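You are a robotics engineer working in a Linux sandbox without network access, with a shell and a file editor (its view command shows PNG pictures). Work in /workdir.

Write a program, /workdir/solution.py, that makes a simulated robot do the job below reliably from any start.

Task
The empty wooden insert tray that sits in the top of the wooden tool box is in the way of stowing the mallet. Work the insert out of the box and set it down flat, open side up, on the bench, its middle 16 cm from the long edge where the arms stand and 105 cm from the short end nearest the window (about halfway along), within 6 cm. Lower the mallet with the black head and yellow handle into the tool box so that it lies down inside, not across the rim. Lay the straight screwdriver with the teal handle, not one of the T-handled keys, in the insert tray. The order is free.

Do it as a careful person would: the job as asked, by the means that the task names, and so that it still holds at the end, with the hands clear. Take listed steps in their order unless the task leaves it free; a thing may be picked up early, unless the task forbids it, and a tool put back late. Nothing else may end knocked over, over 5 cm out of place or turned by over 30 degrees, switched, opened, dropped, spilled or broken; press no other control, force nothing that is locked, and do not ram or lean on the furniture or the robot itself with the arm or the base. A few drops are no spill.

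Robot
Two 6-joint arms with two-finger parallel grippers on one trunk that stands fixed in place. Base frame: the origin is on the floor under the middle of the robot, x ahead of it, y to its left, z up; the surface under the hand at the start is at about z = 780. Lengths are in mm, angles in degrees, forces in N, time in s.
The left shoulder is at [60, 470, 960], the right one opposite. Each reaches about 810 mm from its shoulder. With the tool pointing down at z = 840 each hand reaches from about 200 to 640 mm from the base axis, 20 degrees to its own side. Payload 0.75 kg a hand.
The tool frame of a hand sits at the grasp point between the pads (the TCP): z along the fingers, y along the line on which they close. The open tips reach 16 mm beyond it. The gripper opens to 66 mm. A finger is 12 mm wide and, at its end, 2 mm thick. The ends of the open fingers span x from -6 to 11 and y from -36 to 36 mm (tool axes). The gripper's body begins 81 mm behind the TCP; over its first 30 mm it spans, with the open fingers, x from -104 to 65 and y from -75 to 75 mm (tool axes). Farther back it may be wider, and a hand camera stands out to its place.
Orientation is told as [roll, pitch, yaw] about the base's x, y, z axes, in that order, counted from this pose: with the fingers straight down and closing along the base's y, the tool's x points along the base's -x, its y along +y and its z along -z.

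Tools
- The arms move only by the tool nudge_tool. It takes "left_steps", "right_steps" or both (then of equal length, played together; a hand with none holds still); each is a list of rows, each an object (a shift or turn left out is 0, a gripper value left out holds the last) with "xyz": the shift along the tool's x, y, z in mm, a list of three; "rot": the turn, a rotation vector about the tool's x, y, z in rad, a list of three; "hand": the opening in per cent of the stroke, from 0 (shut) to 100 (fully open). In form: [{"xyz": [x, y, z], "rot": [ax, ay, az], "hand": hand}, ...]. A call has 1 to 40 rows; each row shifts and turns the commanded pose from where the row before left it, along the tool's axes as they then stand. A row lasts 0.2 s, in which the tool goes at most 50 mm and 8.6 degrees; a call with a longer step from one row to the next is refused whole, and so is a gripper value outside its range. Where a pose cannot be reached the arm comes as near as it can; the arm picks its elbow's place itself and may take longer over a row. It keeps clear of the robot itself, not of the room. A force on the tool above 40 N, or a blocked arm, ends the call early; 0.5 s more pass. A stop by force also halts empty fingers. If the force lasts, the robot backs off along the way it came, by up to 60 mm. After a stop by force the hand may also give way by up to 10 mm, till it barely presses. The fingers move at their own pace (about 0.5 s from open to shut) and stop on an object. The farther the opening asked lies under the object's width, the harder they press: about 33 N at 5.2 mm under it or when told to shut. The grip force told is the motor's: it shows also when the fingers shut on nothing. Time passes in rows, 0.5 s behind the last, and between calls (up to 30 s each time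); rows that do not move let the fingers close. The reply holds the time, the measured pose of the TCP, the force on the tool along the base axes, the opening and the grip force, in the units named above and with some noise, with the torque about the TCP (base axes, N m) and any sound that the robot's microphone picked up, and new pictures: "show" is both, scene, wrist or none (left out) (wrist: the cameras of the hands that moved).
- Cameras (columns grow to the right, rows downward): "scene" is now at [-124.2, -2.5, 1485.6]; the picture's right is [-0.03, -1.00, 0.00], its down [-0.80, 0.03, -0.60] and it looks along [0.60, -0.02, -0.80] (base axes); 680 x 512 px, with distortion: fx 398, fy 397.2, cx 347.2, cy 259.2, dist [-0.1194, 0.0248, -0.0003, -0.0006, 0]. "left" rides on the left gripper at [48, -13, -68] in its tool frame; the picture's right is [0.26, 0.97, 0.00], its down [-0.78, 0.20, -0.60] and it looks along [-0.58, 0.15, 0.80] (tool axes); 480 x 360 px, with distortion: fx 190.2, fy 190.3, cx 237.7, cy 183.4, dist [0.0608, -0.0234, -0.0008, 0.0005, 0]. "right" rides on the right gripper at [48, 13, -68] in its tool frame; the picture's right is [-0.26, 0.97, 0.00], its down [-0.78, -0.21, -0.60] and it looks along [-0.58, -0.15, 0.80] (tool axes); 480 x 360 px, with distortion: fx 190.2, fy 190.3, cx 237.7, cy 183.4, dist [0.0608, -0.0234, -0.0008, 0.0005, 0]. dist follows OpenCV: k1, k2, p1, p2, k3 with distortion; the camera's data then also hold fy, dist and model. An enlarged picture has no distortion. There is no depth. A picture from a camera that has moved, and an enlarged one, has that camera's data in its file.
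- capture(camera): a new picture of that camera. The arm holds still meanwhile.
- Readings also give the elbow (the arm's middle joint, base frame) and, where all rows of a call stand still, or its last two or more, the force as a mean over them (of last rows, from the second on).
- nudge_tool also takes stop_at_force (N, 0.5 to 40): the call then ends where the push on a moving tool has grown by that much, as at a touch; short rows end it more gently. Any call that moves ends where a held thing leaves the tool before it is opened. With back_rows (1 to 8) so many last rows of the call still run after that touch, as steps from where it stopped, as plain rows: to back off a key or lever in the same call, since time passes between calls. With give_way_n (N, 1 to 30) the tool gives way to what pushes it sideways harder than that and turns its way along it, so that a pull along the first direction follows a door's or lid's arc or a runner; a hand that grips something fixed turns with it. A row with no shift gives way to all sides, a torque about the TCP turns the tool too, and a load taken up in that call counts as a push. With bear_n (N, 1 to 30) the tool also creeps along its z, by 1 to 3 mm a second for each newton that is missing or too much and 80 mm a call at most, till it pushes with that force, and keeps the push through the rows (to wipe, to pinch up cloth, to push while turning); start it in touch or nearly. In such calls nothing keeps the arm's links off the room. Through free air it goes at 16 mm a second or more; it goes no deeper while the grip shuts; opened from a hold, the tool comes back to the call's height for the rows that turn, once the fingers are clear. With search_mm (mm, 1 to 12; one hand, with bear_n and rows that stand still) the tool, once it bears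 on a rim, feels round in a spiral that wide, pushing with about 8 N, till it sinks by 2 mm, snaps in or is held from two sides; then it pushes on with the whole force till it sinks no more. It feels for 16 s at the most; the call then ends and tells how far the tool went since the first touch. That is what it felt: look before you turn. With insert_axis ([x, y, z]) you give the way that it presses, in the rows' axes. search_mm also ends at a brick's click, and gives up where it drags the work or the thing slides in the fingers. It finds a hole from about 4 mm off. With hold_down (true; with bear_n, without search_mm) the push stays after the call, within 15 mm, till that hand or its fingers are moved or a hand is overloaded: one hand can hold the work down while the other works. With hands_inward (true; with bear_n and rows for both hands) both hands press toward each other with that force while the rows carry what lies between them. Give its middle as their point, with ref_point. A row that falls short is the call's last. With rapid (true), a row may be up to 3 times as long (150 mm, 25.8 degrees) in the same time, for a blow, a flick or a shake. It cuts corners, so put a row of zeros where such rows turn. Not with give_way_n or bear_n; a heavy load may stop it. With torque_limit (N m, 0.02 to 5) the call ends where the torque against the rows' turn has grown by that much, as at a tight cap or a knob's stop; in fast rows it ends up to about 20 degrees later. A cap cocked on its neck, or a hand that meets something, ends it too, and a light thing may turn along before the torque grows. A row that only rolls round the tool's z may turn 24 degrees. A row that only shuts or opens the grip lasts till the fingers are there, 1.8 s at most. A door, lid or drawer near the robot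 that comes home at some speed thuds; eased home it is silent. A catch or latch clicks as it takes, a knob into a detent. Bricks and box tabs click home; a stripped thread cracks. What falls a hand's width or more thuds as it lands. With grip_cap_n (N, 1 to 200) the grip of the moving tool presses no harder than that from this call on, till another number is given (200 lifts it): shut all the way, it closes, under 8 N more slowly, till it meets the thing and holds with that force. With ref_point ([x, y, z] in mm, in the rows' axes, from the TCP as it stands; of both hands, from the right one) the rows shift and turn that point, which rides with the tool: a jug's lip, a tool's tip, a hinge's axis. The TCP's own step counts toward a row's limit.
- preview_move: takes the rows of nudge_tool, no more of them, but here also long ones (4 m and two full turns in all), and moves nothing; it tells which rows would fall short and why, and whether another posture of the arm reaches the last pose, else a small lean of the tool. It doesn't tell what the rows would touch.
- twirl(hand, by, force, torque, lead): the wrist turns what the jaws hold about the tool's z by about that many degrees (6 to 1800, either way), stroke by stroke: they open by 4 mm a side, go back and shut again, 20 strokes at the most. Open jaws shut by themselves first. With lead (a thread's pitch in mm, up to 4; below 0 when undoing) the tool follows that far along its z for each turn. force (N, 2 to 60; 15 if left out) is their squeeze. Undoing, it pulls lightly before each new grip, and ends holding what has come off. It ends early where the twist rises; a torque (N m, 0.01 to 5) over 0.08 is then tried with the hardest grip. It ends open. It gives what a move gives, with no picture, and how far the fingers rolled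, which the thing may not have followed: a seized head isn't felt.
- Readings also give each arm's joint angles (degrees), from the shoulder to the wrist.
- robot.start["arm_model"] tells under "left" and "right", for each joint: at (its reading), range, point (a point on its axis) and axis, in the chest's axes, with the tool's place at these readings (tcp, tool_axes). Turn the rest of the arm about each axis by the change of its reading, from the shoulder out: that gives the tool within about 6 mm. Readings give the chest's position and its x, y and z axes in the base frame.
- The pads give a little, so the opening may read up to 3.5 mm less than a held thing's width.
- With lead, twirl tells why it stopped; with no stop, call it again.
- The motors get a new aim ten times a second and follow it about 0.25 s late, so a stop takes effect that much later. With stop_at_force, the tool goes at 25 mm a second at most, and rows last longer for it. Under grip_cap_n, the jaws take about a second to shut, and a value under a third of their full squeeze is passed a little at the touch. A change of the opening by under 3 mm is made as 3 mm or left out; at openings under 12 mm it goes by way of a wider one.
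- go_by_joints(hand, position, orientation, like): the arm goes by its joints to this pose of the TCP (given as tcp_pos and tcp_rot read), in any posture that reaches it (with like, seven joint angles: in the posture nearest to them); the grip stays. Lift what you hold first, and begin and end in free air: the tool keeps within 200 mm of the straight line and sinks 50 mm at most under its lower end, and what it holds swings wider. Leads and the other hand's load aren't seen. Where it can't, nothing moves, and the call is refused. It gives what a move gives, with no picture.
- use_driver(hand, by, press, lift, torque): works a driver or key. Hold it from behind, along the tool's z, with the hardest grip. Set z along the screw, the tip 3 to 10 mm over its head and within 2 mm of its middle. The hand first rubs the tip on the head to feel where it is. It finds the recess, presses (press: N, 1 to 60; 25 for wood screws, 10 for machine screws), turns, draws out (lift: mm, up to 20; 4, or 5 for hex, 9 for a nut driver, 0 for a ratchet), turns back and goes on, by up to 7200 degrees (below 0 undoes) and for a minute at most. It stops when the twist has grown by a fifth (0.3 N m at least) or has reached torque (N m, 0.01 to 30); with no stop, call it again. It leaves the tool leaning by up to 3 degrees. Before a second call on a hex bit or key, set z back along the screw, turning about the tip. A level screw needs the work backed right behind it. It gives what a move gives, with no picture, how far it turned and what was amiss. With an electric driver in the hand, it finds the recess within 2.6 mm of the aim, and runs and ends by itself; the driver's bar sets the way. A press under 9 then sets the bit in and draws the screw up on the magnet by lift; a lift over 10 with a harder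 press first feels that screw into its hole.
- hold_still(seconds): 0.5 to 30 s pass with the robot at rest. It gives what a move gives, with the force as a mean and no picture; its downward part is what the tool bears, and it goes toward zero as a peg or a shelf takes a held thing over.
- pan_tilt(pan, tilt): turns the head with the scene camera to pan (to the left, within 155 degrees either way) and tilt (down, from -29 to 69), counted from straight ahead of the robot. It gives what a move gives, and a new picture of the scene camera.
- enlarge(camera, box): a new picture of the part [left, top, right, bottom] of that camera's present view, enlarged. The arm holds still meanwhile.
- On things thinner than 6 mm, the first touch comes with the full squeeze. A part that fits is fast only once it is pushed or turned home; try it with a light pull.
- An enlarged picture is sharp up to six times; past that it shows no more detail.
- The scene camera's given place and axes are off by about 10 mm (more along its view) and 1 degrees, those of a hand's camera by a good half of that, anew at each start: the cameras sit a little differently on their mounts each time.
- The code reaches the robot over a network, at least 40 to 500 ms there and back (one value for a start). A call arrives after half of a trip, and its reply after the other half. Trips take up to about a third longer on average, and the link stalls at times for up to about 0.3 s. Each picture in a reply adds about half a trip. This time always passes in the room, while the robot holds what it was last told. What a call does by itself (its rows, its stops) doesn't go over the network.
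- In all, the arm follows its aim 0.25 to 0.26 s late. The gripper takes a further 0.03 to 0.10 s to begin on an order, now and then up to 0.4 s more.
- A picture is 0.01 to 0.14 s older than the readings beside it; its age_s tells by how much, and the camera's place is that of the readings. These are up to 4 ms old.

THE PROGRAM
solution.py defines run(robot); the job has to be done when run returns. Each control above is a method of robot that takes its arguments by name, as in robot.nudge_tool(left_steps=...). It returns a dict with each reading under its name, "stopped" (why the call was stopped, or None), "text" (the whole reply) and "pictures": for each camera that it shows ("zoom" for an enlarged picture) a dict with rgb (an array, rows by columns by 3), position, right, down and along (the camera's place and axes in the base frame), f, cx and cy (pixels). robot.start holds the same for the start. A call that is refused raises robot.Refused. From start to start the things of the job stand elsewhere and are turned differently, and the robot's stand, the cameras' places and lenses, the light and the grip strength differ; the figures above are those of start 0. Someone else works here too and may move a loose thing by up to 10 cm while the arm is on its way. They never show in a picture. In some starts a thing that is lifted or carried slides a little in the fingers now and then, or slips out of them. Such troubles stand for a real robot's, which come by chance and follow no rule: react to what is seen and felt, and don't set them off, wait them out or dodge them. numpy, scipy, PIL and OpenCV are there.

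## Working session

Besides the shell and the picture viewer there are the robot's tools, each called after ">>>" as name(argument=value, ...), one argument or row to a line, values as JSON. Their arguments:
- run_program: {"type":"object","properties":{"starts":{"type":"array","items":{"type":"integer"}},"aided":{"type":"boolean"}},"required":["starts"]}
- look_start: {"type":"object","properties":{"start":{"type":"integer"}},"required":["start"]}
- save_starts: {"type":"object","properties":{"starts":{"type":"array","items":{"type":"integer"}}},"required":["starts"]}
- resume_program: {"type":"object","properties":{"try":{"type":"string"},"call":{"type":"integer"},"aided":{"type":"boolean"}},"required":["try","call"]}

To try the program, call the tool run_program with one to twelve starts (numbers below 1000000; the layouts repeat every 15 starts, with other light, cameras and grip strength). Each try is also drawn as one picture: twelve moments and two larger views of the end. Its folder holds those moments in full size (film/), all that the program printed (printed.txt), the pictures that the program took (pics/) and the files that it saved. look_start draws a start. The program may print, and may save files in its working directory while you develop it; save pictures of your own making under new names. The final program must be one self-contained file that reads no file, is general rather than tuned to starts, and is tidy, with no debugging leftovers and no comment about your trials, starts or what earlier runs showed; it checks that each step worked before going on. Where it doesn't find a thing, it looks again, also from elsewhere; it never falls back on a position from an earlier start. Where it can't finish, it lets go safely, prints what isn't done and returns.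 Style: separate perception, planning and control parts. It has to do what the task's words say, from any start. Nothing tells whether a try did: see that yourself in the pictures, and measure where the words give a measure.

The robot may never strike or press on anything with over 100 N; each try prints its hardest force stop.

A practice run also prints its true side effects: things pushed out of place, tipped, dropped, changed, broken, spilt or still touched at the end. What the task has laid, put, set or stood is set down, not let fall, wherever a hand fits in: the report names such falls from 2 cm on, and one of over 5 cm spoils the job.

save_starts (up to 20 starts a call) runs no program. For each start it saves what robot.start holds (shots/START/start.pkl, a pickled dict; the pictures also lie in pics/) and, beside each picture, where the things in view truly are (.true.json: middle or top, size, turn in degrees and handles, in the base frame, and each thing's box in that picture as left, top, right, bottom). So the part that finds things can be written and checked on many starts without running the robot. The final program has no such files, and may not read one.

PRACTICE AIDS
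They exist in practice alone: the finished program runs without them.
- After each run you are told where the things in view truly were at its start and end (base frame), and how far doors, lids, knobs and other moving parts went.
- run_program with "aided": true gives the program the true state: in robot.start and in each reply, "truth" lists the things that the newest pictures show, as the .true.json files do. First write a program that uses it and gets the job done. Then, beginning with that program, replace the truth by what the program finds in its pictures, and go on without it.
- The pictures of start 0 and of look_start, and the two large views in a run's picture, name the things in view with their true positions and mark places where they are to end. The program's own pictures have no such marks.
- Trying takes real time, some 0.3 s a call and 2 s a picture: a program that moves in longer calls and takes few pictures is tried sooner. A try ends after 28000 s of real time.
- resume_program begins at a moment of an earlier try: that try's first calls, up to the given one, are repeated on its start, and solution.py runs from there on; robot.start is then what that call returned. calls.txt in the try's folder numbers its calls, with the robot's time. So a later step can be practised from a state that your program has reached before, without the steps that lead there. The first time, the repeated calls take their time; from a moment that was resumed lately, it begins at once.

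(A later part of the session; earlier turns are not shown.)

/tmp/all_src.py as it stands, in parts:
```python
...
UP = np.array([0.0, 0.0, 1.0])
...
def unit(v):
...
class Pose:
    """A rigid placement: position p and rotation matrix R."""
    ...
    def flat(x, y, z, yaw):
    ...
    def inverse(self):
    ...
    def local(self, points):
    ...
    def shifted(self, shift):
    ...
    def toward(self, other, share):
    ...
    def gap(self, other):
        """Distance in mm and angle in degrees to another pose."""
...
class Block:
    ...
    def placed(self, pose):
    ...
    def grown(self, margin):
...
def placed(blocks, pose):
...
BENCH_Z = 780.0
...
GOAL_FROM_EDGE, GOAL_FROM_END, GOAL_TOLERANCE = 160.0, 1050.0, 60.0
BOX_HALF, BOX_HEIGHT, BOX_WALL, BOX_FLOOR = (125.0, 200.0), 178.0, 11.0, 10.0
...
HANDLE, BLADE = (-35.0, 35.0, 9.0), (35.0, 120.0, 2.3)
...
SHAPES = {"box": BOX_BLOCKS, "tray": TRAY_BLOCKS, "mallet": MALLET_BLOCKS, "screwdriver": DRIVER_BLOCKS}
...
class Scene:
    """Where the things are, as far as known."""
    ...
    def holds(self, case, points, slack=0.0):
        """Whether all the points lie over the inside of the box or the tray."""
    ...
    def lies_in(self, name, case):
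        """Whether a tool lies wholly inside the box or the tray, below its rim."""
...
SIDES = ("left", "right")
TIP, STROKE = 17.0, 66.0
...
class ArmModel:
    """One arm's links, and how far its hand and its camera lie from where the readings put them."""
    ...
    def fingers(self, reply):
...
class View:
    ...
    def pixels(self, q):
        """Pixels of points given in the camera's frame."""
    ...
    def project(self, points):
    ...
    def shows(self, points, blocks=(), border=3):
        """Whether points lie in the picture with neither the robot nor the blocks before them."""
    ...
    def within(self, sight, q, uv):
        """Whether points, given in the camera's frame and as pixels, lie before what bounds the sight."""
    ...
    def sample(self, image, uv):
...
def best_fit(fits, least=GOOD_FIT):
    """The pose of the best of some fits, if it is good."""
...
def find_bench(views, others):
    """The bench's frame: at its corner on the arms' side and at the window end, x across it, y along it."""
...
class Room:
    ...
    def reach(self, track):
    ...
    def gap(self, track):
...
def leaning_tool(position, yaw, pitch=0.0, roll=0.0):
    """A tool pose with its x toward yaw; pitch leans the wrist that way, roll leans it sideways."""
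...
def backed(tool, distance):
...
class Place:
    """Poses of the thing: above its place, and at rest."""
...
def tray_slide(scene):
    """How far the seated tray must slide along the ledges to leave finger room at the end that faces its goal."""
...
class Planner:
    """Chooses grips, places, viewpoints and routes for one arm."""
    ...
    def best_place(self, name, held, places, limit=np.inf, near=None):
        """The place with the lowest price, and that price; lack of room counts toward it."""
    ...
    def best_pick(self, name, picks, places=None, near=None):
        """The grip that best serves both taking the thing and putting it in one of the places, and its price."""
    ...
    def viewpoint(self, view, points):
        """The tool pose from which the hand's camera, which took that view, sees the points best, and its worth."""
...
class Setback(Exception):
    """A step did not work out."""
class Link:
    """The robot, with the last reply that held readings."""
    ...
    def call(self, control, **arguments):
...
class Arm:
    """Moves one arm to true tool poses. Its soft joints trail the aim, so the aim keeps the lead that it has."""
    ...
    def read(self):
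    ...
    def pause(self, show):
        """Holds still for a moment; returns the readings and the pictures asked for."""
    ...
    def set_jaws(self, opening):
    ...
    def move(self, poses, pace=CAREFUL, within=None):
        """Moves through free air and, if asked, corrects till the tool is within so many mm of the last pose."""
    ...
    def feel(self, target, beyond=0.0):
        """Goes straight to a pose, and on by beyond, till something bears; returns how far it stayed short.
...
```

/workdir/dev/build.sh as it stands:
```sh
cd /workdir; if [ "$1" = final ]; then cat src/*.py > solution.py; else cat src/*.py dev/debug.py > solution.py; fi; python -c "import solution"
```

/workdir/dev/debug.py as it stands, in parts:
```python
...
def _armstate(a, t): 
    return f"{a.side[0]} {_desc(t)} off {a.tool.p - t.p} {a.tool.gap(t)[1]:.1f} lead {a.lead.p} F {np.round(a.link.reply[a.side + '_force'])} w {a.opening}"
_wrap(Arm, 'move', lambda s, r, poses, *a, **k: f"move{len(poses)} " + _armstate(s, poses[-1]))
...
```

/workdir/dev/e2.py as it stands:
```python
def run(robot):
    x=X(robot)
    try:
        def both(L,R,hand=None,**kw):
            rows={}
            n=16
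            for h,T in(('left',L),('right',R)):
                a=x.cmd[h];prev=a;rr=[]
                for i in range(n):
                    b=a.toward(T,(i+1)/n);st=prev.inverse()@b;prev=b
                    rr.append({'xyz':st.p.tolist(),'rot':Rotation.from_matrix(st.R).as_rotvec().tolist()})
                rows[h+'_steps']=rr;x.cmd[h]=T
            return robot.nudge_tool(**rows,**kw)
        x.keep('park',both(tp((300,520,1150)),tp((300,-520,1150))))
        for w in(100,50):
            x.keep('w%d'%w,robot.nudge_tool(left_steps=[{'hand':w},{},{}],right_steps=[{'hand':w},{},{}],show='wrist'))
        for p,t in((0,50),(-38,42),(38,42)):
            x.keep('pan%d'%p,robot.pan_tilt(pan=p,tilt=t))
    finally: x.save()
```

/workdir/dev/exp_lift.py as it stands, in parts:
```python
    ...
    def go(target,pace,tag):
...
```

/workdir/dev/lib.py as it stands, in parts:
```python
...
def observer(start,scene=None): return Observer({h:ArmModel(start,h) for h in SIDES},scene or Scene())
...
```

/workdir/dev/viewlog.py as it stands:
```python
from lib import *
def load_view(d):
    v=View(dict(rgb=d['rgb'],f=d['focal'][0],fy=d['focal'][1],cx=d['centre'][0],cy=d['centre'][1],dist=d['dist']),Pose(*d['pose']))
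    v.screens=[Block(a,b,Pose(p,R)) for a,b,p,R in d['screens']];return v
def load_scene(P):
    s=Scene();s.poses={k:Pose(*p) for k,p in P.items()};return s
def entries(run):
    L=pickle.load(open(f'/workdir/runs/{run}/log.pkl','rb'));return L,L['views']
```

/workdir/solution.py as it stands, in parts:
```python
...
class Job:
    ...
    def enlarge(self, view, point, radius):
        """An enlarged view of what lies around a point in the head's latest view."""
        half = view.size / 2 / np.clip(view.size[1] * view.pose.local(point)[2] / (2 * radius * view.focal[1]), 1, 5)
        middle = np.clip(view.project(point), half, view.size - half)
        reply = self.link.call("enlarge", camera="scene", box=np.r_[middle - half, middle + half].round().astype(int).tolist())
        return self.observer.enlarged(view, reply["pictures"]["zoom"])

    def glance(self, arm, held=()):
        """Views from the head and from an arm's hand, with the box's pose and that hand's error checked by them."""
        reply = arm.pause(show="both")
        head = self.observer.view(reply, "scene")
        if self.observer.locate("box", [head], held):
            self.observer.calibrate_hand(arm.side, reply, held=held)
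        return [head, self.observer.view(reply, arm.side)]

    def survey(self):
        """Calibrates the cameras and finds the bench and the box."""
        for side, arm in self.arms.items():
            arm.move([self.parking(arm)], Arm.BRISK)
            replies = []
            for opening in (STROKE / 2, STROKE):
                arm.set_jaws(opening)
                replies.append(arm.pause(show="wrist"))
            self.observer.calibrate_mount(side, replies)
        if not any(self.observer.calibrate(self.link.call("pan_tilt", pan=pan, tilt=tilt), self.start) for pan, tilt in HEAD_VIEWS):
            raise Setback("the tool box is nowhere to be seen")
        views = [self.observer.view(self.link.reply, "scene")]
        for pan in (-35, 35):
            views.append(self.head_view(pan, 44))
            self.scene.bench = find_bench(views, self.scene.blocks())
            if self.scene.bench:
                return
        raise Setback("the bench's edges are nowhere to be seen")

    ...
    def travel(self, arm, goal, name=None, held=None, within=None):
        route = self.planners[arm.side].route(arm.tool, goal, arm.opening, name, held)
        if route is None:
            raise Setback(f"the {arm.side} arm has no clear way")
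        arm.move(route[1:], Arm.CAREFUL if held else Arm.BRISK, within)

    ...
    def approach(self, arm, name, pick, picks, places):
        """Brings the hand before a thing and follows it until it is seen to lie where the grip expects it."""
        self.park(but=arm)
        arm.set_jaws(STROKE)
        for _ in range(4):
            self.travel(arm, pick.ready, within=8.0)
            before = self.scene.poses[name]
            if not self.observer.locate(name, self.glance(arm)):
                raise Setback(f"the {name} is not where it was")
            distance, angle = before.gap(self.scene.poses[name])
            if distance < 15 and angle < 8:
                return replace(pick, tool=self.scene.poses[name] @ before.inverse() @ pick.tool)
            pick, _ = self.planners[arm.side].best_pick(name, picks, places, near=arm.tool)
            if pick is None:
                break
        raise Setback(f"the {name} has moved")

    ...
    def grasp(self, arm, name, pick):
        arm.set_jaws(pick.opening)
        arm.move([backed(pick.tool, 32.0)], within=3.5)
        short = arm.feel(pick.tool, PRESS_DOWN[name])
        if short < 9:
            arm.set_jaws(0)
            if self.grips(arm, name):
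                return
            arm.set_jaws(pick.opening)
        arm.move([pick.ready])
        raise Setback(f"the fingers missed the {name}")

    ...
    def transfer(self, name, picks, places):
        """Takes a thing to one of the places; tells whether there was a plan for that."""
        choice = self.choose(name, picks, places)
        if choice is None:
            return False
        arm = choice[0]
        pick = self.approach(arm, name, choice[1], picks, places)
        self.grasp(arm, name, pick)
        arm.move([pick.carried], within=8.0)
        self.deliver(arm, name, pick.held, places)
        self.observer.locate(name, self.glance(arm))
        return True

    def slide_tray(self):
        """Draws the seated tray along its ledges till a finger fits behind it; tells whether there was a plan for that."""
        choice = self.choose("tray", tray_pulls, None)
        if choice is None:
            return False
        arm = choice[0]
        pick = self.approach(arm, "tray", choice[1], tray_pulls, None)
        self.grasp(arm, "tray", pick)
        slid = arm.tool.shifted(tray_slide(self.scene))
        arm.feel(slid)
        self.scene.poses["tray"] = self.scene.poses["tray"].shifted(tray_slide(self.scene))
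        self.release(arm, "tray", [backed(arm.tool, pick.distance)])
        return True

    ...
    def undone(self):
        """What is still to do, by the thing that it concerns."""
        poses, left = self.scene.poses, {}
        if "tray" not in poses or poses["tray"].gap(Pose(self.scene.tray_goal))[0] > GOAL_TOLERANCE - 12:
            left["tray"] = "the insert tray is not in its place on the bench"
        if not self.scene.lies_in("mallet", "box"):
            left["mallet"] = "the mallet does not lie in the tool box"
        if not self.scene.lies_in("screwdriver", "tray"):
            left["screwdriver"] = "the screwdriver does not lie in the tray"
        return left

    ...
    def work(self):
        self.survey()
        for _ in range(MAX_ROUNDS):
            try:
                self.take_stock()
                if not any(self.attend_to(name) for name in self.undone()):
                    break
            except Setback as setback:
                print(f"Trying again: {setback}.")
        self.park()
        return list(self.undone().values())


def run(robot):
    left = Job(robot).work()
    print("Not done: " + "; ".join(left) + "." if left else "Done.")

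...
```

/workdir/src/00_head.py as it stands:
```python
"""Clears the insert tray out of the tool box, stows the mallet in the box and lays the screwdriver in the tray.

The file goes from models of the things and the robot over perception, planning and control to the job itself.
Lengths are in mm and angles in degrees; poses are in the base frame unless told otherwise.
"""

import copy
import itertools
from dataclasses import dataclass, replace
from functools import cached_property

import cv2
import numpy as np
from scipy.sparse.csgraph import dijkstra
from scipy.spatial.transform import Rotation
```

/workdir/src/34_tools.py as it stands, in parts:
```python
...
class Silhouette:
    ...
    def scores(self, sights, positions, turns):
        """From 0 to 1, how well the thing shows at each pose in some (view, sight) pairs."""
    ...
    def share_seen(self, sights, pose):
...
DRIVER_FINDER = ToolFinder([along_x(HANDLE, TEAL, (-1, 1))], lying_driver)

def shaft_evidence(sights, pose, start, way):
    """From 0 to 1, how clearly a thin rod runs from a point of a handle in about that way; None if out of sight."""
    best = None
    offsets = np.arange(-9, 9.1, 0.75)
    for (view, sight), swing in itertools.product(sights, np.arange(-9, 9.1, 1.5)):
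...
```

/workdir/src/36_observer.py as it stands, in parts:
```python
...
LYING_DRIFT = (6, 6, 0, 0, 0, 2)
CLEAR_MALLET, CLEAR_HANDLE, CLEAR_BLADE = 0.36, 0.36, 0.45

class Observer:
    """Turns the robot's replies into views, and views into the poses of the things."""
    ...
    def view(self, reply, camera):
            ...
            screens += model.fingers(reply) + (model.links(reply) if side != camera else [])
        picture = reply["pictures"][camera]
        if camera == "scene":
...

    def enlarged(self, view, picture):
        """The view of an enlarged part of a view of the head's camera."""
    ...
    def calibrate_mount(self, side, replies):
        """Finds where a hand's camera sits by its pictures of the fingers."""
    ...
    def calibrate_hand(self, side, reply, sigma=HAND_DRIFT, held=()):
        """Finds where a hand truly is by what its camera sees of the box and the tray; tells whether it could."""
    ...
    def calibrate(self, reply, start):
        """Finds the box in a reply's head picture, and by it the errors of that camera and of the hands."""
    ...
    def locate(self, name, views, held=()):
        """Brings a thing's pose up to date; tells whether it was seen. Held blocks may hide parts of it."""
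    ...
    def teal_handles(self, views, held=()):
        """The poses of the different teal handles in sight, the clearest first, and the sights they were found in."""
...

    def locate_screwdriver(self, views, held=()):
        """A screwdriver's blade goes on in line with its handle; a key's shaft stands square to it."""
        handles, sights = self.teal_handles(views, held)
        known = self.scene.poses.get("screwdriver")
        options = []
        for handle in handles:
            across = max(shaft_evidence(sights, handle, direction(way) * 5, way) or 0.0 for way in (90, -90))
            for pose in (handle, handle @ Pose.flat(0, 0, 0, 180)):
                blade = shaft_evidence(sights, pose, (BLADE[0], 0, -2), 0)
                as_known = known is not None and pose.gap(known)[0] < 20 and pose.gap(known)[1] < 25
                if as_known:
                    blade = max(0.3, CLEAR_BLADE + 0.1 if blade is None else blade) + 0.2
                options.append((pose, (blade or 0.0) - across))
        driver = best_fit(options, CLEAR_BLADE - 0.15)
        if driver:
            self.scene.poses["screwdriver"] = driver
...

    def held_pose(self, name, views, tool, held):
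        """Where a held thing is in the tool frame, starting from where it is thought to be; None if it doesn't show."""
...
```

```bash
cd /workdir && python - <<'E'
p='src/34_tools.py';s=open(p).read()
i=s.index('def shaft_evidence')
s=s[:i]+'''def blade_scores(view, sight, positions, turns):
    """From 0 to 1, how clearly a thin rod shows on every stretch of a screwdriver's blade; -1 where it is hidden."""
    line = np.outer(np.linspace(BLADE[0] + 3, BLADE[1] - 10, 36), (1, 0, 0))
    q = view.pose.local(line @ turns.transpose(0, 2, 1) + positions[:, None])
    aside = unit(np.cross(q[:, -1:] - q[:, :1], q)) * np.maximum(BLADE[2] + 1.5, 2.0 * q[..., 2:] / view.focal[0])
    left, middle, right = (view.sample(view.shade, view.pixels(q + side * aside)).mean(axis=-1).reshape(-1, 4, 9)
                           for side in (-1, 0, 1))
    one, other = np.median(middle - left, axis=2), np.median(middle - right, axis=2)
    ridge = np.minimum(np.abs(one), np.abs(other)) * (one * other > 0)
    seen = view.within(sight, q, view.pixels(q)).reshape(-1, 4, 9).all(axis=2)
    weakest = np.where(seen, ridge, 1.0).min(axis=1)
    return np.where(seen.sum(axis=1) >= 3, weakest / (weakest + 0.05), -1.0)


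def with_blade(sights, handle):
    """The pose near a handle's at which handle and blade together show best, and the blade's score there."""
    poses = [handle @ Pose.flat(0, aside, 0, swing) for aside in np.arange(-4, 4.1, 1.0) for swing in np.arange(-20, 20.1, 0.8)]
    positions, turns = np.array([pose.p for pose in poses]), np.array([pose.R for pose in poses])
    blades = np.max([blade_scores(*pair, positions, turns) for pair in sights], axis=0)
    best = np.argmax(DRIVER_FINDER.whole.scores(sights, positions, turns) + 0.5 * np.maximum(blades, 0))
    return poses[best], float(blades[best])


'''
open(p,'w').write(s)
p='src/36_observer.py';s=open(p).read()
i=s.index('    def locate_screwdriver');j=s.index('    def held_pose')
s=s[:i]+'''    def locate_screwdriver(self, views, held=()):
        """A screwdriver is told from the keys by the blade that goes on in line with its handle."""
        handles, sights = self.teal_handles(views, held)
        known = self.scene.poses.get("screwdriver")
        options = []
        for handle, way in itertools.product(handles, (0, 180)):
            pose, blade = with_blade(sights, handle @ Pose.flat(0, 0, 0, way))
            as_known = known is not None and pose.gap(known)[0] < 22 and pose.gap(known)[1] < 25
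            options.append((pose, max(blade, CLEAR_BLADE) + 0.1 if as_known else blade))
        driver = best_fit(options, CLEAR_BLADE)
        if driver:
            self.scene.poses["screwdriver"] = driver
        return driver is not None

'''+s[j:]
open(p,'w').write(s)
E
python - <<'E'
import sys;sys.path.insert(0,'/workdir/dev')
from viewlog import *
import time
L,E=entries('009_start1')
for e in E:
    if e[2]=='screwdriver' and e[0] in (16,93):
        vs=[load_view(d) for d in e[3]];s=load_scene(e[4]);s.poses.pop('screwdriver',None);O=observer(L['start'],s)
        H,S=O.teal_handles(vs);t0=time.time()
        for h in H: print(h,[with_blade(S,h@Pose.flat(0,0,0,w)) for w in (0,180)])
        print(time.time()-t0)
E
```

```text
[580.8, 250.1, 789.0] [0.0, 0.0, -85.1] [([580.8, 250.1, 789.0] [0.0, 0.0, -85.9], -1.0), ([579.8, 250.0, 789.0] [0.0, 0.0, 90.9], 0.7866052985191345)]
[691.0, 60.3, 789.0] [0.0, 0.0, -174.0] [([691.0, 60.3, 789.0] [0.0, 0.0, -174.0], -1.0), ([691.4, 56.3, 789.0] [0.0, 0.0, 19.6], 0.6452211141586304)]
[1200.0, -657.0, 789.0] [0.0, 0.0, 137.6] [([1200.0, -657.0, 789.0] [0.0, 0.0, 137.6], 0.0), ([1200.0, -657.0, 789.0] [0.0, 0.0, -42.4], 0.0)]
0.31589412689208984
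[579.2, 250.1, 789.0] [0.0, 0.0, 88.7] [([580.2, 250.1, 789.0] [0.0, 0.0, 91.1], 0.7902171015739441), ([579.2, 250.1, 789.0] [0.0, 0.0, -88.9], -1.0)]
[690.9, 60.3, 789.0] [0.0, 0.0, -174.7] [([690.9, 60.3, 789.0] [0.0, 0.0, -174.7], -1.0), ([691.3, 56.3, 789.0] [0.0, 0.0, 19.7], 0.5861427783966064)]
[1196.9, -638.7, 789.0] [0.0, 0.0, 105.4] [([1196.9, -638.7, 789.0] [0.0, 0.0, 105.4], 0.0), ([1195.9, -638.9, 789.0] [0.0, 0.0, -73.0], 0.02289530076086521)]
0.31926894187927246
```

```bash
cd /workdir && python - <<'E'
p='src/34_tools.py';s=open(p).read()
i=s.index('def blade_scores');j=s.index('def with_blade')
s=s[:i]+'''def blade_scores(view, sight, positions, turns):
    """From 0 to 1, how clearly a thin rod shows on each stretch of the blade and not past its tip; -1 where it is hidden."""
    line = np.outer(np.r_[np.linspace(BLADE[0] + 3, BLADE[1] - 10, 36), BLADE[1] + np.linspace(10, 28, 9)], (1, 0, 0))
    q = view.pose.local(line @ turns.transpose(0, 2, 1) + positions[:, None])
    aside = unit(np.cross(q[:, -1:] - q[:, :1], q)) * np.maximum(BLADE[2] + 1.5, 2.0 * q[..., 2:] / view.focal[0])
    left, middle, right = (view.sample(view.shade, view.pixels(q + side * aside)).mean(axis=-1).reshape(-1, 5, 9)
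                           for side in (-1, 0, 1))
    one, other = np.median(middle - left, axis=2), np.median(middle - right, axis=2)
    ridge = np.minimum(np.abs(one), np.abs(other)) * (one * other > 0)
    seen = view.within(sight, q, view.pixels(q)).reshape(-1, 5, 9).all(axis=2)
    weakest = np.maximum(np.where(seen, ridge, 1.0)[:, :4].min(axis=1) - (ridge * seen)[:, 4], 0)
    return np.where(seen[:, :4].sum(axis=1) >= 3, weakest / (weakest + 0.05), -1.0)


'''+s[j:]
open(p,'w').write(s)
p='src/36_observer.py';s=open(p).read()
s=s.replace('''            options.append((pose, max(blade, CLEAR_BLADE) + 0.1 if as_known else blade))
''','''            if as_known and not 0 <= blade < FAINT_BLADE:
                options.append((pose, max(blade, CLEAR_BLADE) + 0.1))
            elif DRIVER_FINDER.whole.share_seen(sights, pose) > 0.4:
                options.append((pose, blade))
''')
s=s.replace("CLEAR_MALLET, CLEAR_HANDLE, CLEAR_BLADE = 0.36, 0.36, 0.45","CLEAR_MALLET, CLEAR_HANDLE, CLEAR_BLADE, FAINT_BLADE = 0.36, 0.36, 0.45, 0.15")
open(p,'w').write(s)
E
cat > src/80_job.py <<'E'
# ----------------------------------------------------------------------------
# The job
# ----------------------------------------------------------------------------

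HEAD_VIEWS = ((0, 50), (-25, 50), (25, 50))
GRIP_WIDTHS = {"tray": (2.5, 11.0), "mallet": (14.0, 29.0), "screwdriver": (11.0, 22.0)}
PRESS_DOWN = {"tray": 0.0, "mallet": 0.0, "screwdriver": 4.0}
MAY_REST_HIGH = {"tray": 12.0, "mallet": 30.0, "screwdriver": 12.0}
FAIR_PRICE = 0.9
MAX_ROUNDS, MAX_SETBACKS = 20, 6


@dataclass
class Load:
    """What a hand holds, and its pose in the tool frame."""
    name: str
    held: Pose


class Slipped(Setback):
    """A held thing has left the fingers."""


class Job:
    def __init__(self, robot):
        self.link, self.scene = Link(robot), Scene()
        self.start = robot.start
        models = {side: ArmModel(robot.start, side) for side in SIDES}
        self.observer = Observer(models, self.scene)
        self.planners = {side: Planner(model, self.scene) for side, model in models.items()}
        self.arms = {side: Arm(self.link, model) for side, model in models.items()}
        self.last_seen = {}
        self.setbacks = dict.fromkeys(SHAPES, 0)
        self.mallet_rested = False

    # Looking

    def head_view(self, pan, tilt):
        return self.observer.view(self.link.call("pan_tilt", pan=pan, tilt=tilt), "scene")

    def enlarge(self, view, point, radius):
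        """An enlarged view of what lies around a point in the head's latest view."""
        half = view.size / 2 / np.clip(view.size[1] * view.pose.local(point)[2] / (2 * radius * view.focal[1]), 1, 5)
        middle = np.clip(view.project(point), half, view.size - half)
        reply = self.link.call("enlarge", camera="scene", box=np.r_[middle - half, middle + half].round().astype(int).tolist())
        return self.observer.enlarged(view, reply["pictures"]["zoom"])

    def glance(self, arm, held=()):
        """Views from the head and from an arm's hand, with the box's pose and that hand's error checked by them."""
        reply = arm.pause(show="both")
        head = self.observer.view(reply, "scene")
        if self.observer.locate("box", [head], held):
            self.observer.calibrate_hand(arm.side, reply, held=held)
        return [head, self.observer.view(reply, arm.side)]

    def look_at(self, arm, name):
        """Finds a thing near a hand. A tool is placed by that hand's camera alone, whose errors the hand shares."""
        views = self.glance(arm)
        return self.observer.locate(name, views if name == "tray" else views[1:])

    def survey(self):
        """Calibrates the cameras and finds the bench and the box."""
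        for side, arm in self.arms.items():
            arm.move([self.parking(arm)], Arm.BRISK)
            replies = []
            for opening in (STROKE / 2, STROKE):
                arm.set_jaws(opening)
                replies.append(arm.pause(show="wrist"))
            self.observer.calibrate_mount(side, replies)
        if not any(self.observer.calibrate(self.link.call("pan_tilt", pan=pan, tilt=tilt), self.start) for pan, tilt in HEAD_VIEWS):
            raise Setback("the tool box is nowhere to be seen")
        views = [self.observer.view(self.link.reply, "scene")]
        for pan in (-35, 35):
            views.append(self.head_view(pan, 44))
            self.scene.bench = find_bench(views, self.scene.blocks())
            if self.scene.bench:
                return
        raise Setback("the bench's edges are nowhere to be seen")

    def find_from_head(self, name, view):
        views = [view]
        if name == "screwdriver":
            views += [self.enlarge(view, handle.p, 135) for handle in self.observer.teal_handles(views)[0][:3]]
        return self.observer.locate(name, views)

    def search(self, name, head):
        """Looks for a thing with the hands' cameras, first where it was last and where the head's view does not reach."""
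        points = np.array([(x, y, BENCH_Z + 20) for x in range(220, 820, 30) for y in range(-600, 600, 30)], float)
        shoulders = [arm.model.shoulder for arm in self.arms.values()]
        points = points[np.min([np.linalg.norm(points - shoulder, axis=1) for shoulder in shoulders], axis=0) < 740]
        hints = [self.last_seen[name] * [1, 1, 0] + (BENCH_Z + 20) * UP] if name in self.last_seen else []
        if name == "screwdriver":
            hints += [handle.p for handle in self.observer.teal_handles([head])[0][:1]]
        unseen = points[~head.shows(points, self.scene.blocks(name)) & ~np.array([self.scene.holds("box", p, 25) for p in points])]
        points = np.concatenate([points[::4], unseen] + [hint + np.random.default_rng(0).normal(0, (40, 40, 0), (80, 3)) for hint in hints])
        for _ in range(5):
            options = [(*self.planners[side].viewpoint(self.observer.view(self.start, side), points), side) for side in SIDES]
            tool, _, side = max(options, key=lambda option: option[1])
            if tool is None:
                break
            arm = self.arms[side]
            self.park(but=arm)
            arm.set_jaws(STROKE)
            self.travel(arm, tool)
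            view = self.glance(arm)[1]
            if self.observer.locate(name, [view]):
                return True
            points = points[~view.shows(points, self.scene.blocks(name), 15)]
        return False

    def forget(self, name):
        if name in self.scene.poses:
            self.last_seen[name] = self.scene.poses.pop(name).p

    def take_stock(self):
        """Brings all poses up to date, with the arms out of the way."""
        self.park()
        view = self.head_view(*HEAD_VIEWS[0])
        missing = [name for name in SHAPES if not self.find_from_head(name, view)]
        for name in missing:
            if name == "box" or (name == "mallet" and self.scene.lies_in("mallet", "box")):
                continue
            if name in self.scene.poses:
                self.last_seen[name] = self.scene.poses[name].p
            if not self.search(name, view):
                self.forget(name)

    # Moving

    @staticmethod
    def parking(arm):
        return leaning_tool(arm.model.shoulder + (240, 50 * np.sign(arm.model.shoulder[1]), 190), 180)

    def park(self, but=None):
        for arm in self.arms.values():
            if arm is not but and arm.tool.gap(self.parking(arm))[0] > 50:
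                self.travel(arm, self.parking(arm))

    def travel(self, arm, goal, load=None, within=None):
        route = self.planners[arm.side].route(arm.tool, goal, arm.opening, *((load.name, load.held) if load else ()))
        if route is None:
            raise Setback(f"the {arm.side} arm has no clear way")
        arm.move(route[1:], Arm.CAREFUL if load else Arm.BRISK, within)

    # Taking

    def choose(self, name, picks, places, most=np.inf):
        """The arm and the grip that serve best, or None if none does for that price."""
        options = [(*planner.best_pick(name, picks, places), side) for side, planner in self.planners.items()]
        pick, price, side = min(options, key=lambda option: option[1])
        return (self.arms[side], pick) if price < most else None

    def approach(self, arm, name, pick, picks, places):
        """Brings the hand before a thing and follows it until it is seen to lie where the grip expects it."""
        self.park(but=arm)
        arm.set_jaws(STROKE)
        for _ in range(4):
            self.travel(arm, pick.ready, within=8.0)
            before = self.scene.poses[name]
            if not self.look_at(arm, name):
                self.forget(name)
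                raise Setback(f"the {name} is not where it was")
            distance, angle = before.gap(self.scene.poses[name])
            if distance < 20 and angle < 8:
                return replace(pick, tool=self.scene.poses[name] @ before.inverse() @ pick.tool)
            pick, _ = self.planners[arm.side].best_pick(name, picks, places, near=arm.tool)
            if pick is None:
                break
        raise Setback(f"the {name} has moved")

    @staticmethod
    def grips(arm, name):
        least, most = GRIP_WIDTHS[name]
        return least < arm.opening < most

    def grasp(self, arm, name, pick):
        arm.set_jaws(pick.opening)
        arm.move([backed(pick.tool, 36.0)], within=3.5)
        if arm.feel(pick.tool, PRESS_DOWN[name]) < 9:
            arm.set_jaws(0)
            if self.grips(arm, name):
                return Load(name, pick.held)
            arm.set_jaws(pick.opening)
        arm.move([pick.ready])
        raise Setback(f"the fingers missed the {name}")

    # Carrying and setting down

    def check_grip(self, arm, load):
        self.scene.poses[load.name] = arm.tool @ load.held
        if not self.grips(arm, load.name):
            self.forget(load.name)
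            raise Slipped(f"the {load.name} has slipped out")

    def check_hold(self, arm, load):
        """Looks at how the hand holds its load and at where that is to go."""
        self.check_grip(arm, load)
        blocks = placed(SHAPES[load.name], arm.tool @ load.held)
        views = self.glance(arm, [block.grown(4) for block in blocks])
        if load.name == "screwdriver":
            self.observer.locate("tray", views, blocks)
        load.held = self.observer.held_pose(load.name, views, arm.tool, load.held) or load.held

    def release(self, arm, name, away):
        arm.set_jaws(GRIP_WIDTHS[name][1] + 16)
        arm.move([away])

    def set_down(self, arm, load, place):
        """Lowers a load from above its place and lets go if it has come to rest there; tells whether it has."""
        above, rest = place.above @ load.held.inverse(), place.rest @ load.held.inverse()
        arm.move([above], within=4.0)
        close = rest.toward(above, 45.0 / rest.gap(above)[0])
        clear = close.gap(above)[0] < 30 or arm.feel(close) < 20
        if clear and close.gap(above)[0] > 30:
            arm.move([close], within=5.0)
        rests = clear and arm.feel(rest, 7.0) < MAY_REST_HIGH[load.name]
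        self.check_grip(arm, load)
        if rests:
            self.scene.poses[load.name] = place.rest
            self.release(arm, load.name, above)
        else:
            arm.move([above])
        return rests

    def deliver(self, arm, load, places, lifted):
        """Lifts a load, carries it over one of the places and sets it down there."""
        for _ in range(10):
            try:
                if lifted:
                    arm.move([lifted], within=8.0)
                    lifted = None
                self.check_hold(arm, load)
                place, _ = self.planners[arm.side].best_place(load.name, load.held, places, near=arm.tool)
                if place is None:
                    break
                above = place.above @ load.held.inverse()
                distance, angle = arm.tool.gap(above)
                if distance > 25 or angle > 12:
                    self.travel(arm, above, load, within=8.0)
                elif self.set_down(arm, load, place):
                    return
            except Slipped:
                raise
            except Setback as setback:
                print(f"Going on with the {load.name}: {setback}.")
                self.check_grip(arm, load)
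        raise Setback(f"the {load.name} could not be set down in its place")

    def unload(self, arm, load, origin):
        """Frees a hand that could not deliver its load: puts that back on the bench, or else down where it is."""
        with contextlib.suppress(Setback):
            if self.grips(arm, load.name) and not self.scene.holds("box", origin.p):
                self.deliver(arm, load, lambda scene, held: [Place(origin.shifted(60 * UP), origin, 0.0)], None)
                return
        if self.grips(arm, load.name):
            arm.feel(arm.tool.shifted((BENCH_Z - arm.tool.p[2]) * UP))
        self.forget(load.name)
        self.release(arm, load.name, arm.tool.shifted(max(BENCH_Z + BOX_HEIGHT + 50 - arm.tool.p[2], 0) * UP))

    def transfer(self, name, picks, places, most=np.inf):
        """Takes a thing to one of the places; tells whether there was a plan for that."""
        choice = self.choose(name, picks, places, most)
        if choice is None:
            return False
        arm = choice[0]
        pick = self.approach(arm, name, choice[1], picks, places)
        origin = self.scene.poses[name]
        load = self.grasp(arm, name, pick)
        try:
            self.deliver(arm, load, places, pick.carried)
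        except Setback:
            self.unload(arm, load, origin)
            raise
        self.look_at(arm, name)
        return True

    def slide_tray(self):
        """Draws the seated tray along its ledges till a finger fits behind it; tells whether there was a plan for that."""
        choice = self.choose("tray", tray_pulls, None)
        if choice is None:
            return False
        arm = choice[0]
        pick = self.approach(arm, "tray", choice[1], tray_pulls, None)
        self.grasp(arm, "tray", pick)
        slide = tray_slide(self.scene)
        arm.feel(arm.tool.shifted(slide))
        self.scene.poses["tray"] = self.scene.poses["tray"].shifted(slide)
        self.release(arm, "tray", backed(arm.tool, pick.distance))
        return True

    # Deciding

    def undone(self):
        """What is still to do, by the thing that it concerns."""
        poses, left = self.scene.poses, {}
        if "tray" not in poses or poses["tray"].gap(Pose(self.scene.tray_goal))[0] > GOAL_TOLERANCE - 12:
            left["tray"] = "the insert tray is not in its place on the bench"
        if not self.scene.lies_in("mallet", "box"):
            left["mallet"] = "the mallet does not lie in the tool box"
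        if not self.scene.lies_in("screwdriver", "tray"):
            left["screwdriver"] = "the screwdriver does not lie in the tray"
        return left

    def move_tray(self):
        stuck = self.scene.tray_seated and np.linalg.norm(tray_slide(self.scene)) > 15
        return (stuck and self.slide_tray()) or self.transfer("tray", tray_picks, tray_places)

    def move_mallet(self):
        """Where no grip serves well for both taking the mallet and stowing it, it is first laid down nearer."""
        if "tray" not in self.scene.poses or self.scene.tray_seated:
            return False
        if not self.mallet_rested:
            if self.transfer("mallet", mallet_picks, mallet_places, FAIR_PRICE):
                return True
            self.mallet_rested = self.transfer("mallet", far_mallet_picks, mallet_rests)
            if self.mallet_rested:
                return True
        return self.transfer("mallet", mallet_picks, mallet_places) or self.transfer("mallet", far_mallet_picks, mallet_rests)

    def move_screwdriver(self):
        return "tray" in self.scene.poses and self.transfer("screwdriver", driver_picks, driver_places)

    def attend_to(self, name):
        """Tries the next step for a thing; tells whether there was one to try."""
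        if name not in self.scene.poses or self.setbacks[name] >= MAX_SETBACKS:
            return False
        try:
            return {"tray": self.move_tray, "mallet": self.move_mallet, "screwdriver": self.move_screwdriver}[name]()
        except Setback as setback:
            print(f"Trying again: {setback}.")
            self.setbacks[name] += 1
            return True

    def work(self):
        """Does the job step by step, looking anew after each; returns what is left undone."""
        for _ in range(MAX_ROUNDS):
            try:
                if self.scene.bench is None:
                    self.survey()
                self.take_stock()
                if not any(self.attend_to(name) for name in self.undone()):
                    break
            except Setback as setback:
                print(f"Trying again: {setback}.")
        with contextlib.suppress(Setback):
            self.park()
        return list(self.undone().values()) if self.scene.bench else ["the bench or the tool box was not found, so nothing was moved"]


def run(robot):
    left = Job(robot).work()
    print("Not done: " + "; ".join(left) + "." if left else "Done.")

E
sed -i 's/^import copy$/import contextlib\nimport copy/' src/00_head.py
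sed -i 's/ lead {a.lead.p} F/ lead {a.aim.p - a.read.p} F/' dev/debug.py
sh dev/build.sh
```

```text
(no output)
```

>>> run_program(
  starts=[1],
  aided=true,
)

```text
start 1: the program ran to its end; ended at 185 s after 112 calls; force stops 10, the hardest at 40 N; side effects: none; picture: runs/012_start1/film.png
truly, at the start (base frame, mm): tool tray middle [390.0, 69.0, 942.0], turned -90.0 degrees; stone workbench top [850.0, 340.0, 780.0], turned -90.0 degrees; rubber mallet middle [711.0, -275.0, 809.0], turned -140.0 degrees; wooden tool box middle [397.0, -20.0, 869.0], turned -90.0 degrees; teal screwdriver middle [588.0, 289.0, 789.0], turned 91.0 degrees; tool tray top [390.0, 69.0, 934.0], turned -90.0 degrees; adjustable spanner middle [309.0, -85.0, 798.0], turned -89.0 degrees; long T-handle hex key middle [374.0, 50.0, 795.0], turned -96.0 degrees; 13 mm spanner middle [444.0, 34.0, 794.0], turned -78.0 degrees; long red screwdriver middle [485.0, -78.0, 800.0], turned -91.0 degrees
truly, at the end (base frame, mm): tool tray middle [392.0, 321.0, 794.0], turned -90.0 degrees; stone workbench top [850.0, 340.0, 780.0], turned -90.0 degrees; rubber mallet middle [649.0, -297.0, 809.0], turned -144.0 degrees; wooden tool box middle [397.0, -20.0, 869.0], turned -90.0 degrees; teal screwdriver middle [588.0, 289.0, 789.0], turned 91.0 degrees; tool tray top [392.0, 321.0, 786.0], turned -90.0 degrees; clutch rotor middle [475.0, 725.0, 840.0], turned to -0.0 degrees (shut 0.0, open 360.0); primer bulb middle [445.0, 788.0, 873.0], slid to -0.0 (shut 0.0, open 6.0); stripped engine middle [501.0, 747.0, 844.0], turned -90.0 degrees; spark plug middle [558.0, -558.0, 791.0], turned -78.0 degrees
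truly, parts that move: clutch rotor turns from 0 (shut) to 360 (open) degrees: -0 at the start, -0 to -0 on the way, -0 at the end; primer bulb slides from 0 (shut) to 6 (open) mm: -0 at the start, -0 to -0 on the way, -0 at the end; choke lever turns from 0 (shut) to 60 (open) degrees: 0 at the start, 0 to 0 on the way, 0 at the end; clutch drum turns from 0 (shut) to 360 (open) degrees: 0 at the start, 0 to 0 on the way, 0 at the end; clutch rotor turns from 0 (shut) to 360 (open) degrees: -0 at the start, -0 to -0 on the way, -0 at the end; clutch rotor turns from 0 (shut) to 360 (open) degrees: 0 at the start, 0 to 0 on the way, 0 at the end
] move2 r [ 299.9 -519.9 1150.2] x180 t0>-180 off [ -4.8   3.8 -11.3] 1.0 lead [ 2.6 -2.8  0.2] F [ 4.  0. -5.] w 45.2
[110] locate tray True [383.1 325.7 780. ] 0.1 ERR [-8.9  4.7  0. ] 0.1 truetilt 0
[110] locate mallet True [ 542.5 -363.4  809. ] 36.2 ERR [-0.9 10.3  0. ] 0.2 truetilt 0
[112] locate screwdriver True [578.1 251.3 789. ] 91.0 ERR [-10.7   4.8   0. ] 0.0 truetilt 0
Traceback (most recent call last):
  File "solution.py", line 1939, in run
    try: _run(robot)
         ~~~~^^^^^^^
  File "solution.py", line 1876, in run
    left = Job(robot).work()
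  File "solution.py", line 1866, in work
    if not any(self.attend_to(name) for name in self.undone()):
           ~~~^^^^^^^^^^^^^^^^^^^^^^^^^^^^^^^^^^^^^^^^^^^^^^^^
  File "solution.py", line 1866, in <genexpr>
    if not any(self.attend_to(name) for name in self.undone()):
               ~~~~~~~~~~~~~~^^^^^^
  File "solution.py", line 1853, in attend_to
    return {"tray": self.move_tray, "mallet": self.move_mallet, "screwdriver": self.move_screwdriver}[name]()
           ~~~~~~~~~~~~~~~~~~~~~~~~~~~~~~~~~~~~~~~~~~~~~~~~~~~~~~~~~~~~~~~~~~~~~~~~~~~~~~~~~~~~~~~~~~~~~~~~^^
  File "solution.py", line 1838, in move_mallet
    if self.transfer("mallet", mallet_picks, mallet_places, FAIR_PRICE):
       ~~~~~~~~~~~~~^^^^^^^^^^^^^^^^^^^^^^^^^^^^^^^^^^^^^^^^^^^^^^^^^^^
  File "solution.py", line 1787, in transfer
    choice = self.choose(name, picks, places, most)
  File "solution.py", line 1674, in choose
    options = [(*planner.best_pick(name, picks, places), side) for side, planner in self.planners.items()]
                 ~~~~~~~~~~~~~~~~~^^^^^^^^^^^^^^^^^^^^^
  File "solution.py", line 1904, in g
    t0 = _time.process_time(); r = f(self, *a, **k); dt = _time.process_time() - t0
                                   ~^^^^^^^^^^^^^^^
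  File "solution.py", line 1382, in best_pick
    place, extra = self.best_place(name, pick.held, places, limit - price) if places else (True, 0.0)
                   ~~~~~~~~~~~~~~~^^^^^^^^^^^^^^^^^^^^^^^^^^^^^^^^^^^^^^^^
  File "solution.py", line 1359, in best_place
    ease = rooms[key].ease([place.above @ grip, place.rest @ grip], wanted)
  File "solution.py", line 1105, in ease
    track = Track(poses)
  File "solution.py", line 1050, in __init__
    shares = np.arange(1, count + 1)[:, None] / count
             ~~~~~~~~~^^^^^^^^^^^^^^
numpy._core._exceptions._ArrayMemoryError: Unable to allocate 1.33 TiB for an array with shape (182699303423,) and data type int64
```

```bash
cd /workdir && grep -v "^  \|^Trace" runs/012_start1/printed.txt | sed -n '7,200p' | cut -c1-170 | grep -v "locate screw\|^Going"
```

```text
[11] calibrate True [ 2.5 -3.5 -9.5  0.2  1.  -0.7]
[12] bench [243.7, -718.1, 780.0] [0.0, 0.0, 0.8] goal [389.2 334.  780. ] (2s)
[13] locate box True [387.1 -16.  780. ] 0.7 ERR [-2.9  4.  -0. ] 0.7 truetilt 0
[13] locate tray True [385.4  72.3 928. ] 0.6 ERR [-4.6  3.3  0. ] 0.6 truetilt 0
[13] locate mallet True [ 608.9 -348.8  809. ] 40.9 ERR [-2.1 10.1  0. ] 0.9 truetilt 0
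[16] pick r tray_pulls 0.16 [383.5 -22.8 954.7] x-179 t30>-179
[18] move1 r [ 356.   -23.1 1002.4] x-179 t30>-179 off [-1.2  3.8 -0.8] 1.5 lead [ 0.5  2.5 -3.4] F [ -6. -20.  -4.] w 65.9
[19] hand r True [ 0.9 -1.5  1.7] [ 0.5 -0.2 -0.5]
[19] locate tray True [384.9  72.5 928. ] 0.8 ERR [-5.1  3.5  0. ] 0.8 truetilt 0
[22] move1 r [365.2 -22.8 985.9] x-179 t30>-179 off [0.6 0.3 1.2] 0.3 lead [ 2.7  0.9 20.6] F [ 2.  4. -7.] w 40.1
[24] STOP stopped in row 7 (right hand): the force on the tool changed by as much as was asked; the commanded pose now l
[27] feel 0.9 r [383.2 -22.6 954.7] x-179 t30>-179 off [-0.6 -0.9  0.7] 0.1 lead [  3.5  -3.9 -19.8] F [1. 3. 7.] w 40.1
[28] jaws 0 -> 5.5
[30] feel -0.2 r [383.4 -82.8 955.1] x-179 t30>-179 off [ 0.9 -0.2  0.4] 0.5 lead [ 4.1 -6.6 -3. ] F [ 8. 19.  2.] w 5.7
[32] move1 r [ 356.6  -83.8 1003.1] x-179 t30>-178 off [ 3.  -1.9 -1.3] 0.7 lead [1.3 0.6 4.5] F [ 2. -1. -8.] w 26.6
[33] move1 r [ 299.9 -519.9 1150.2] x180 t0>-180 off [ 1.1 -1.6 -4.6] 1.4 lead [ 2.1  0.4 -0.8] F [ -9.   3. -11.] w 26.6
[34] locate tray True [387.8  12.7 928. ] 0.6 ERR [-4.2  3.7  0. ] 0.6 truetilt 0
[34] locate mallet True [ 608.8 -348.7  809. ] 40.9 ERR [-2.2 10.2  0. ] 0.9 truetilt 0
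[37] pick l tray_picks 0.15 [388.1 107.7 953.8] x-179 t10>-179
[39] move1 l [ 378.6  107.6 1008. ] x-179 t10>-179 off [ 1.4 -0.8 -0.7] 1.5 lead [-2.  -5.5 -4.3] F [-12.  15.  -5.] w 65.9
[40] hand l True [-0.9  6.6  0.6] [-4.  -0.7  0.3]
[40] locate tray True [387.5  12.7 928. ] 0.8 ERR [-4.5  3.7  0. ] 0.8 truetilt 0
[43] move1 l [381.4 107.6 989.3] x-179 t10>-179 off [-0.8  0.7 -2.2] 0.4 lead [-1.9 -2.  14.9] F [ 0. -1. -8.] w 40.1
[45] feel 2.1 l [387.7 107.7 953.8] x-179 t10>-179 off [-1.4  0.7  1.8] 0.3 lead [ -1.5   0.  -10.5] F [ 2. -4.  8.] w 40.1
[46] jaws 0 -> 5.5
[48] move1 l [ 387.7  107.7 1011.8] x-179 t10>-179 off [ 0.9 -0.2 -1.9] 0.4 lead [-1.4  0.7 20.7] F [ 4. -7. -8.] w 5.7
[49] hand l False [-0.9  6.6  0.6] [-4.  -0.7  0.3]
[49] held tray [ 2.2  0.7 -2.4  1.4  0.3  0.1] tilt 1.6 ERR [-3.8  4.8  1.4] 0.8 truetilt 1
[51] move3 l [387.2 428.9 866. ] x-179 t10>173 off [ 1.  -0.4 -1.1] 0.5 lead [ 4.4 -0.1  0.2] F [-14.   2.  -0.] w 5.7
[52] hand l False [-0.9  6.6  0.6] [-4.  -0.7  0.3]
[52] held tray [-8.   0.6 -5.5 -0.2  2.5 -2. ] tilt 2.7 ERR [-3.6  8.  -7.2] 0.5 truetilt 3
[54] move1 l [390.5 428.4 872. ] x-177 t13>177 off [0.  0.2 0.6] 0.4 lead [ 0.8 -0.2  7.1] F [12. -1. -9.] w 5.7
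[56] feel -5.9 l [390.5 428.4 812. ] x-177 t13>177 off [ 0.5 -2.3 -5.9] 0.2 lead [-4.   3.1 -6. ] F [4. 0. 6.] w 5.9
[58] move1 l [390.5 428.4 872. ] x-177 t13>177 off [ 2.   1.4 -4.1] 0.2 lead [3.6 1.  9.7] F [ -1.  -1. -11.] w 26.8
[59] hand l False [-0.9  6.6  0.6] [-4.  -0.7  0.3]
[59] locate tray True [383.2 325.6 780. ] 0.0 ERR [-8.8  4.6  0. ] 0.0 truetilt 0
[60] move1 l [ 299.9  520.1 1150.2] x180 t0>-180 off [-0.8  3.7  4.3] 1.2 lead [ 2.  -1.8 -0.6] F [-11.  -5. -12.] w 26.8
[61] locate tray True [383.2 325.5 780. ] 0.0 ERR [-8.8  4.5  0. ] 0.0 truetilt 0
[61] locate mallet True [ 608.9 -348.7  809. ] 40.9 ERR [-2.1 10.2  0. ] 0.9 truetilt 0
[64] pick r mallet_picks 0.59 [ 653.1 -310.4  804.1] x-139 t17>-139 (4s)
[67] move2 r [ 636.5 -324.7  875.8] x-139 t17>-139 off [ 0.7  2.8 -1.7] 0.5 lead [  2.1  -8.5 -12.3] F [6. 2. 6.] w 65.5
[68] hand r False [ 0.9 -1.5  1.7] [ 0.5 -0.2 -0.5]
[68] locate mallet True [ 627.4 -349.2  809. ] 40.3 ERR [16.4  9.6  0. ] 0.3 truetilt 0
[72] move1 r [ 664.  -318.2  838.5] x-140 t17>-140 off [0.8 0.4 1.4] 0.6 lead [ 8.3 -5.1 22.8] F [ 4.  1. -7.] w 61.6
[75] STOP stopped in row 4 (right hand): the force on the tool changed by as much as was asked; the commanded pose now l
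[80] STOP stopped in row 3 (right hand): the force on the tool changed by as much as was asked; the commanded pose now l
[80] feel 0.1 r [ 672.  -311.4  804.1] x-140 t17>-140 off [-0.5  1.1  0.2] 0.3 lead [ -0.5  -4.7 -21.9] F [-18.  -4.   1.] w 61.6
[81] jaws 0 -> 20.3
[83] STOP stopped in row 2 (right hand): the force on the tool passed its limit at 40 N (the readings are from after the
[84] STOP stopped in row 2 (right hand): the force on the tool passed its limit at 40 N (the readings are from after the
[87] STOP stopped in row 1 (right hand): the force on the tool passed its limit at 40 N (the readings are from after the
[88] STOP stopped in row 2 (right hand): the force on the tool passed its limit at 40 N (the readings are from after the
[90] STOP stopped in row 1 (right hand): the force on the tool passed its limit at 40 N (the readings are from after the
[91] move1 r [ 672.  -311.4  844.1] x-140 t17>-140 off [ 0.9  0.2 -6.7] 0.7 lead [ 3.3  0.7 22.7] F [15.  4. -8.] w 20.3
[92] hand r False [ 0.9 -1.5  1.7] [ 0.5 -0.2 -0.5]
[92] held mallet [-13.4  -2.1 -24.8   1.5 -15.5   5.6] tilt 12.1 ERR [  8.3   2.9 -31.9] 5.7 truetilt 13
[93] STOP stopped in row 2 (right hand): the force on the tool passed its limit at 40 N (the readings are from after the
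[94] hand r False [ 0.9 -1.5  1.7] [ 0.5 -0.2 -0.5]
[94] held mallet [ 0.5 -0.6 -0.5  1.3 -0.7  0.2] tilt 12.1 ERR [  8.7   2.5 -30.5] 5.5 truetilt 13
[95] STOP stopped in row 4 (right hand): the force on the tool passed its limit at 40 N (the readings are from after the
[96] hand r False [ 0.9 -1.5  1.7] [ 0.5 -0.2 -0.5]
[96] held mallet [-1.3  0.4 -0.9  0.3 -0.2 -0.1] tilt 10.7 ERR [  6.8  -0.2 -26.5] 6.0 truetilt 10
[97] STOP stopped in row 4 (right hand): the force on the tool passed its limit at 40 N (the readings are from after the
[98] hand r False [ 0.9 -1.5  1.7] [ 0.5 -0.2 -0.5]
[98] held mallet [-0.3  0.  -0.   0.3 -0.1  0. ] tilt 9.6 ERR [  5.8  -0.7 -21. ] 6.0 truetilt 7
[99] STOP stopped in row 4 (right hand): the force on the tool passed its limit at 40 N (the readings are from after the
[100] hand r False [ 0.9 -1.5  1.7] [ 0.5 -0.2 -0.5]
[100] held mallet [ 1.6  0.2  3.2  2.1  1.1 -0.4] tilt 10.6 ERR [  5.3   0.8 -11.4] 5.3 truetilt 4
[101] STOP stopped in row 4 (right hand): the force on the tool passed its limit at 40 N (the readings are from after the
[102] hand r False [ 0.9 -1.5  1.7] [ 0.5 -0.2 -0.5]
[102] held mallet [-0.1  0.1  0.1  1.2  0.2  0. ] tilt 12.6 ERR [ 5.2 -1.  -6.2] 5.9 truetilt 3
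[104] STOP stopped in row 3 (right hand): the force on the tool changed by as much as was asked; the commanded pose now l
[106] feel 24.8 r [ 605.9 -329.1  780. ] x-144 t7>-96 off [ 2.3  0.8 24.8] 0.7 lead [-10.1  -2.1 -32.8] F [-14.  -2.  14.] w 20.1
[108] move1 r [ 608.2 -328.3 1008. ] x-144 t8>-99 off [-3.  -1.9 -5. ] 1.4 lead [ -0.    1.2 -22.7] F [-29.  -6.  -9.] w 45.2
Trying again: the mallet could not be set down in its place.
[109] move2 r [ 299.9 -519.9 1150.2] x180 t0>-180 off [ -4.8   3.8 -11.3] 1.0 lead [ 2.6 -2.8  0.2] F [ 4.  0. -5.] w 45.2
[110] locate tray True [383.1 325.7 780. ] 0.1 ERR [-8.9  4.7  0. ] 0.1 truetilt 0
[110] locate mallet True [ 542.5 -363.4  809. ] 36.2 ERR [-0.9 10.3  0. ] 0.2 truetilt 0
numpy._core._exceptions._ArrayMemoryError: Unable to allocate 1.33 TiB for an array with shape (182699303423,) and data type int64
```

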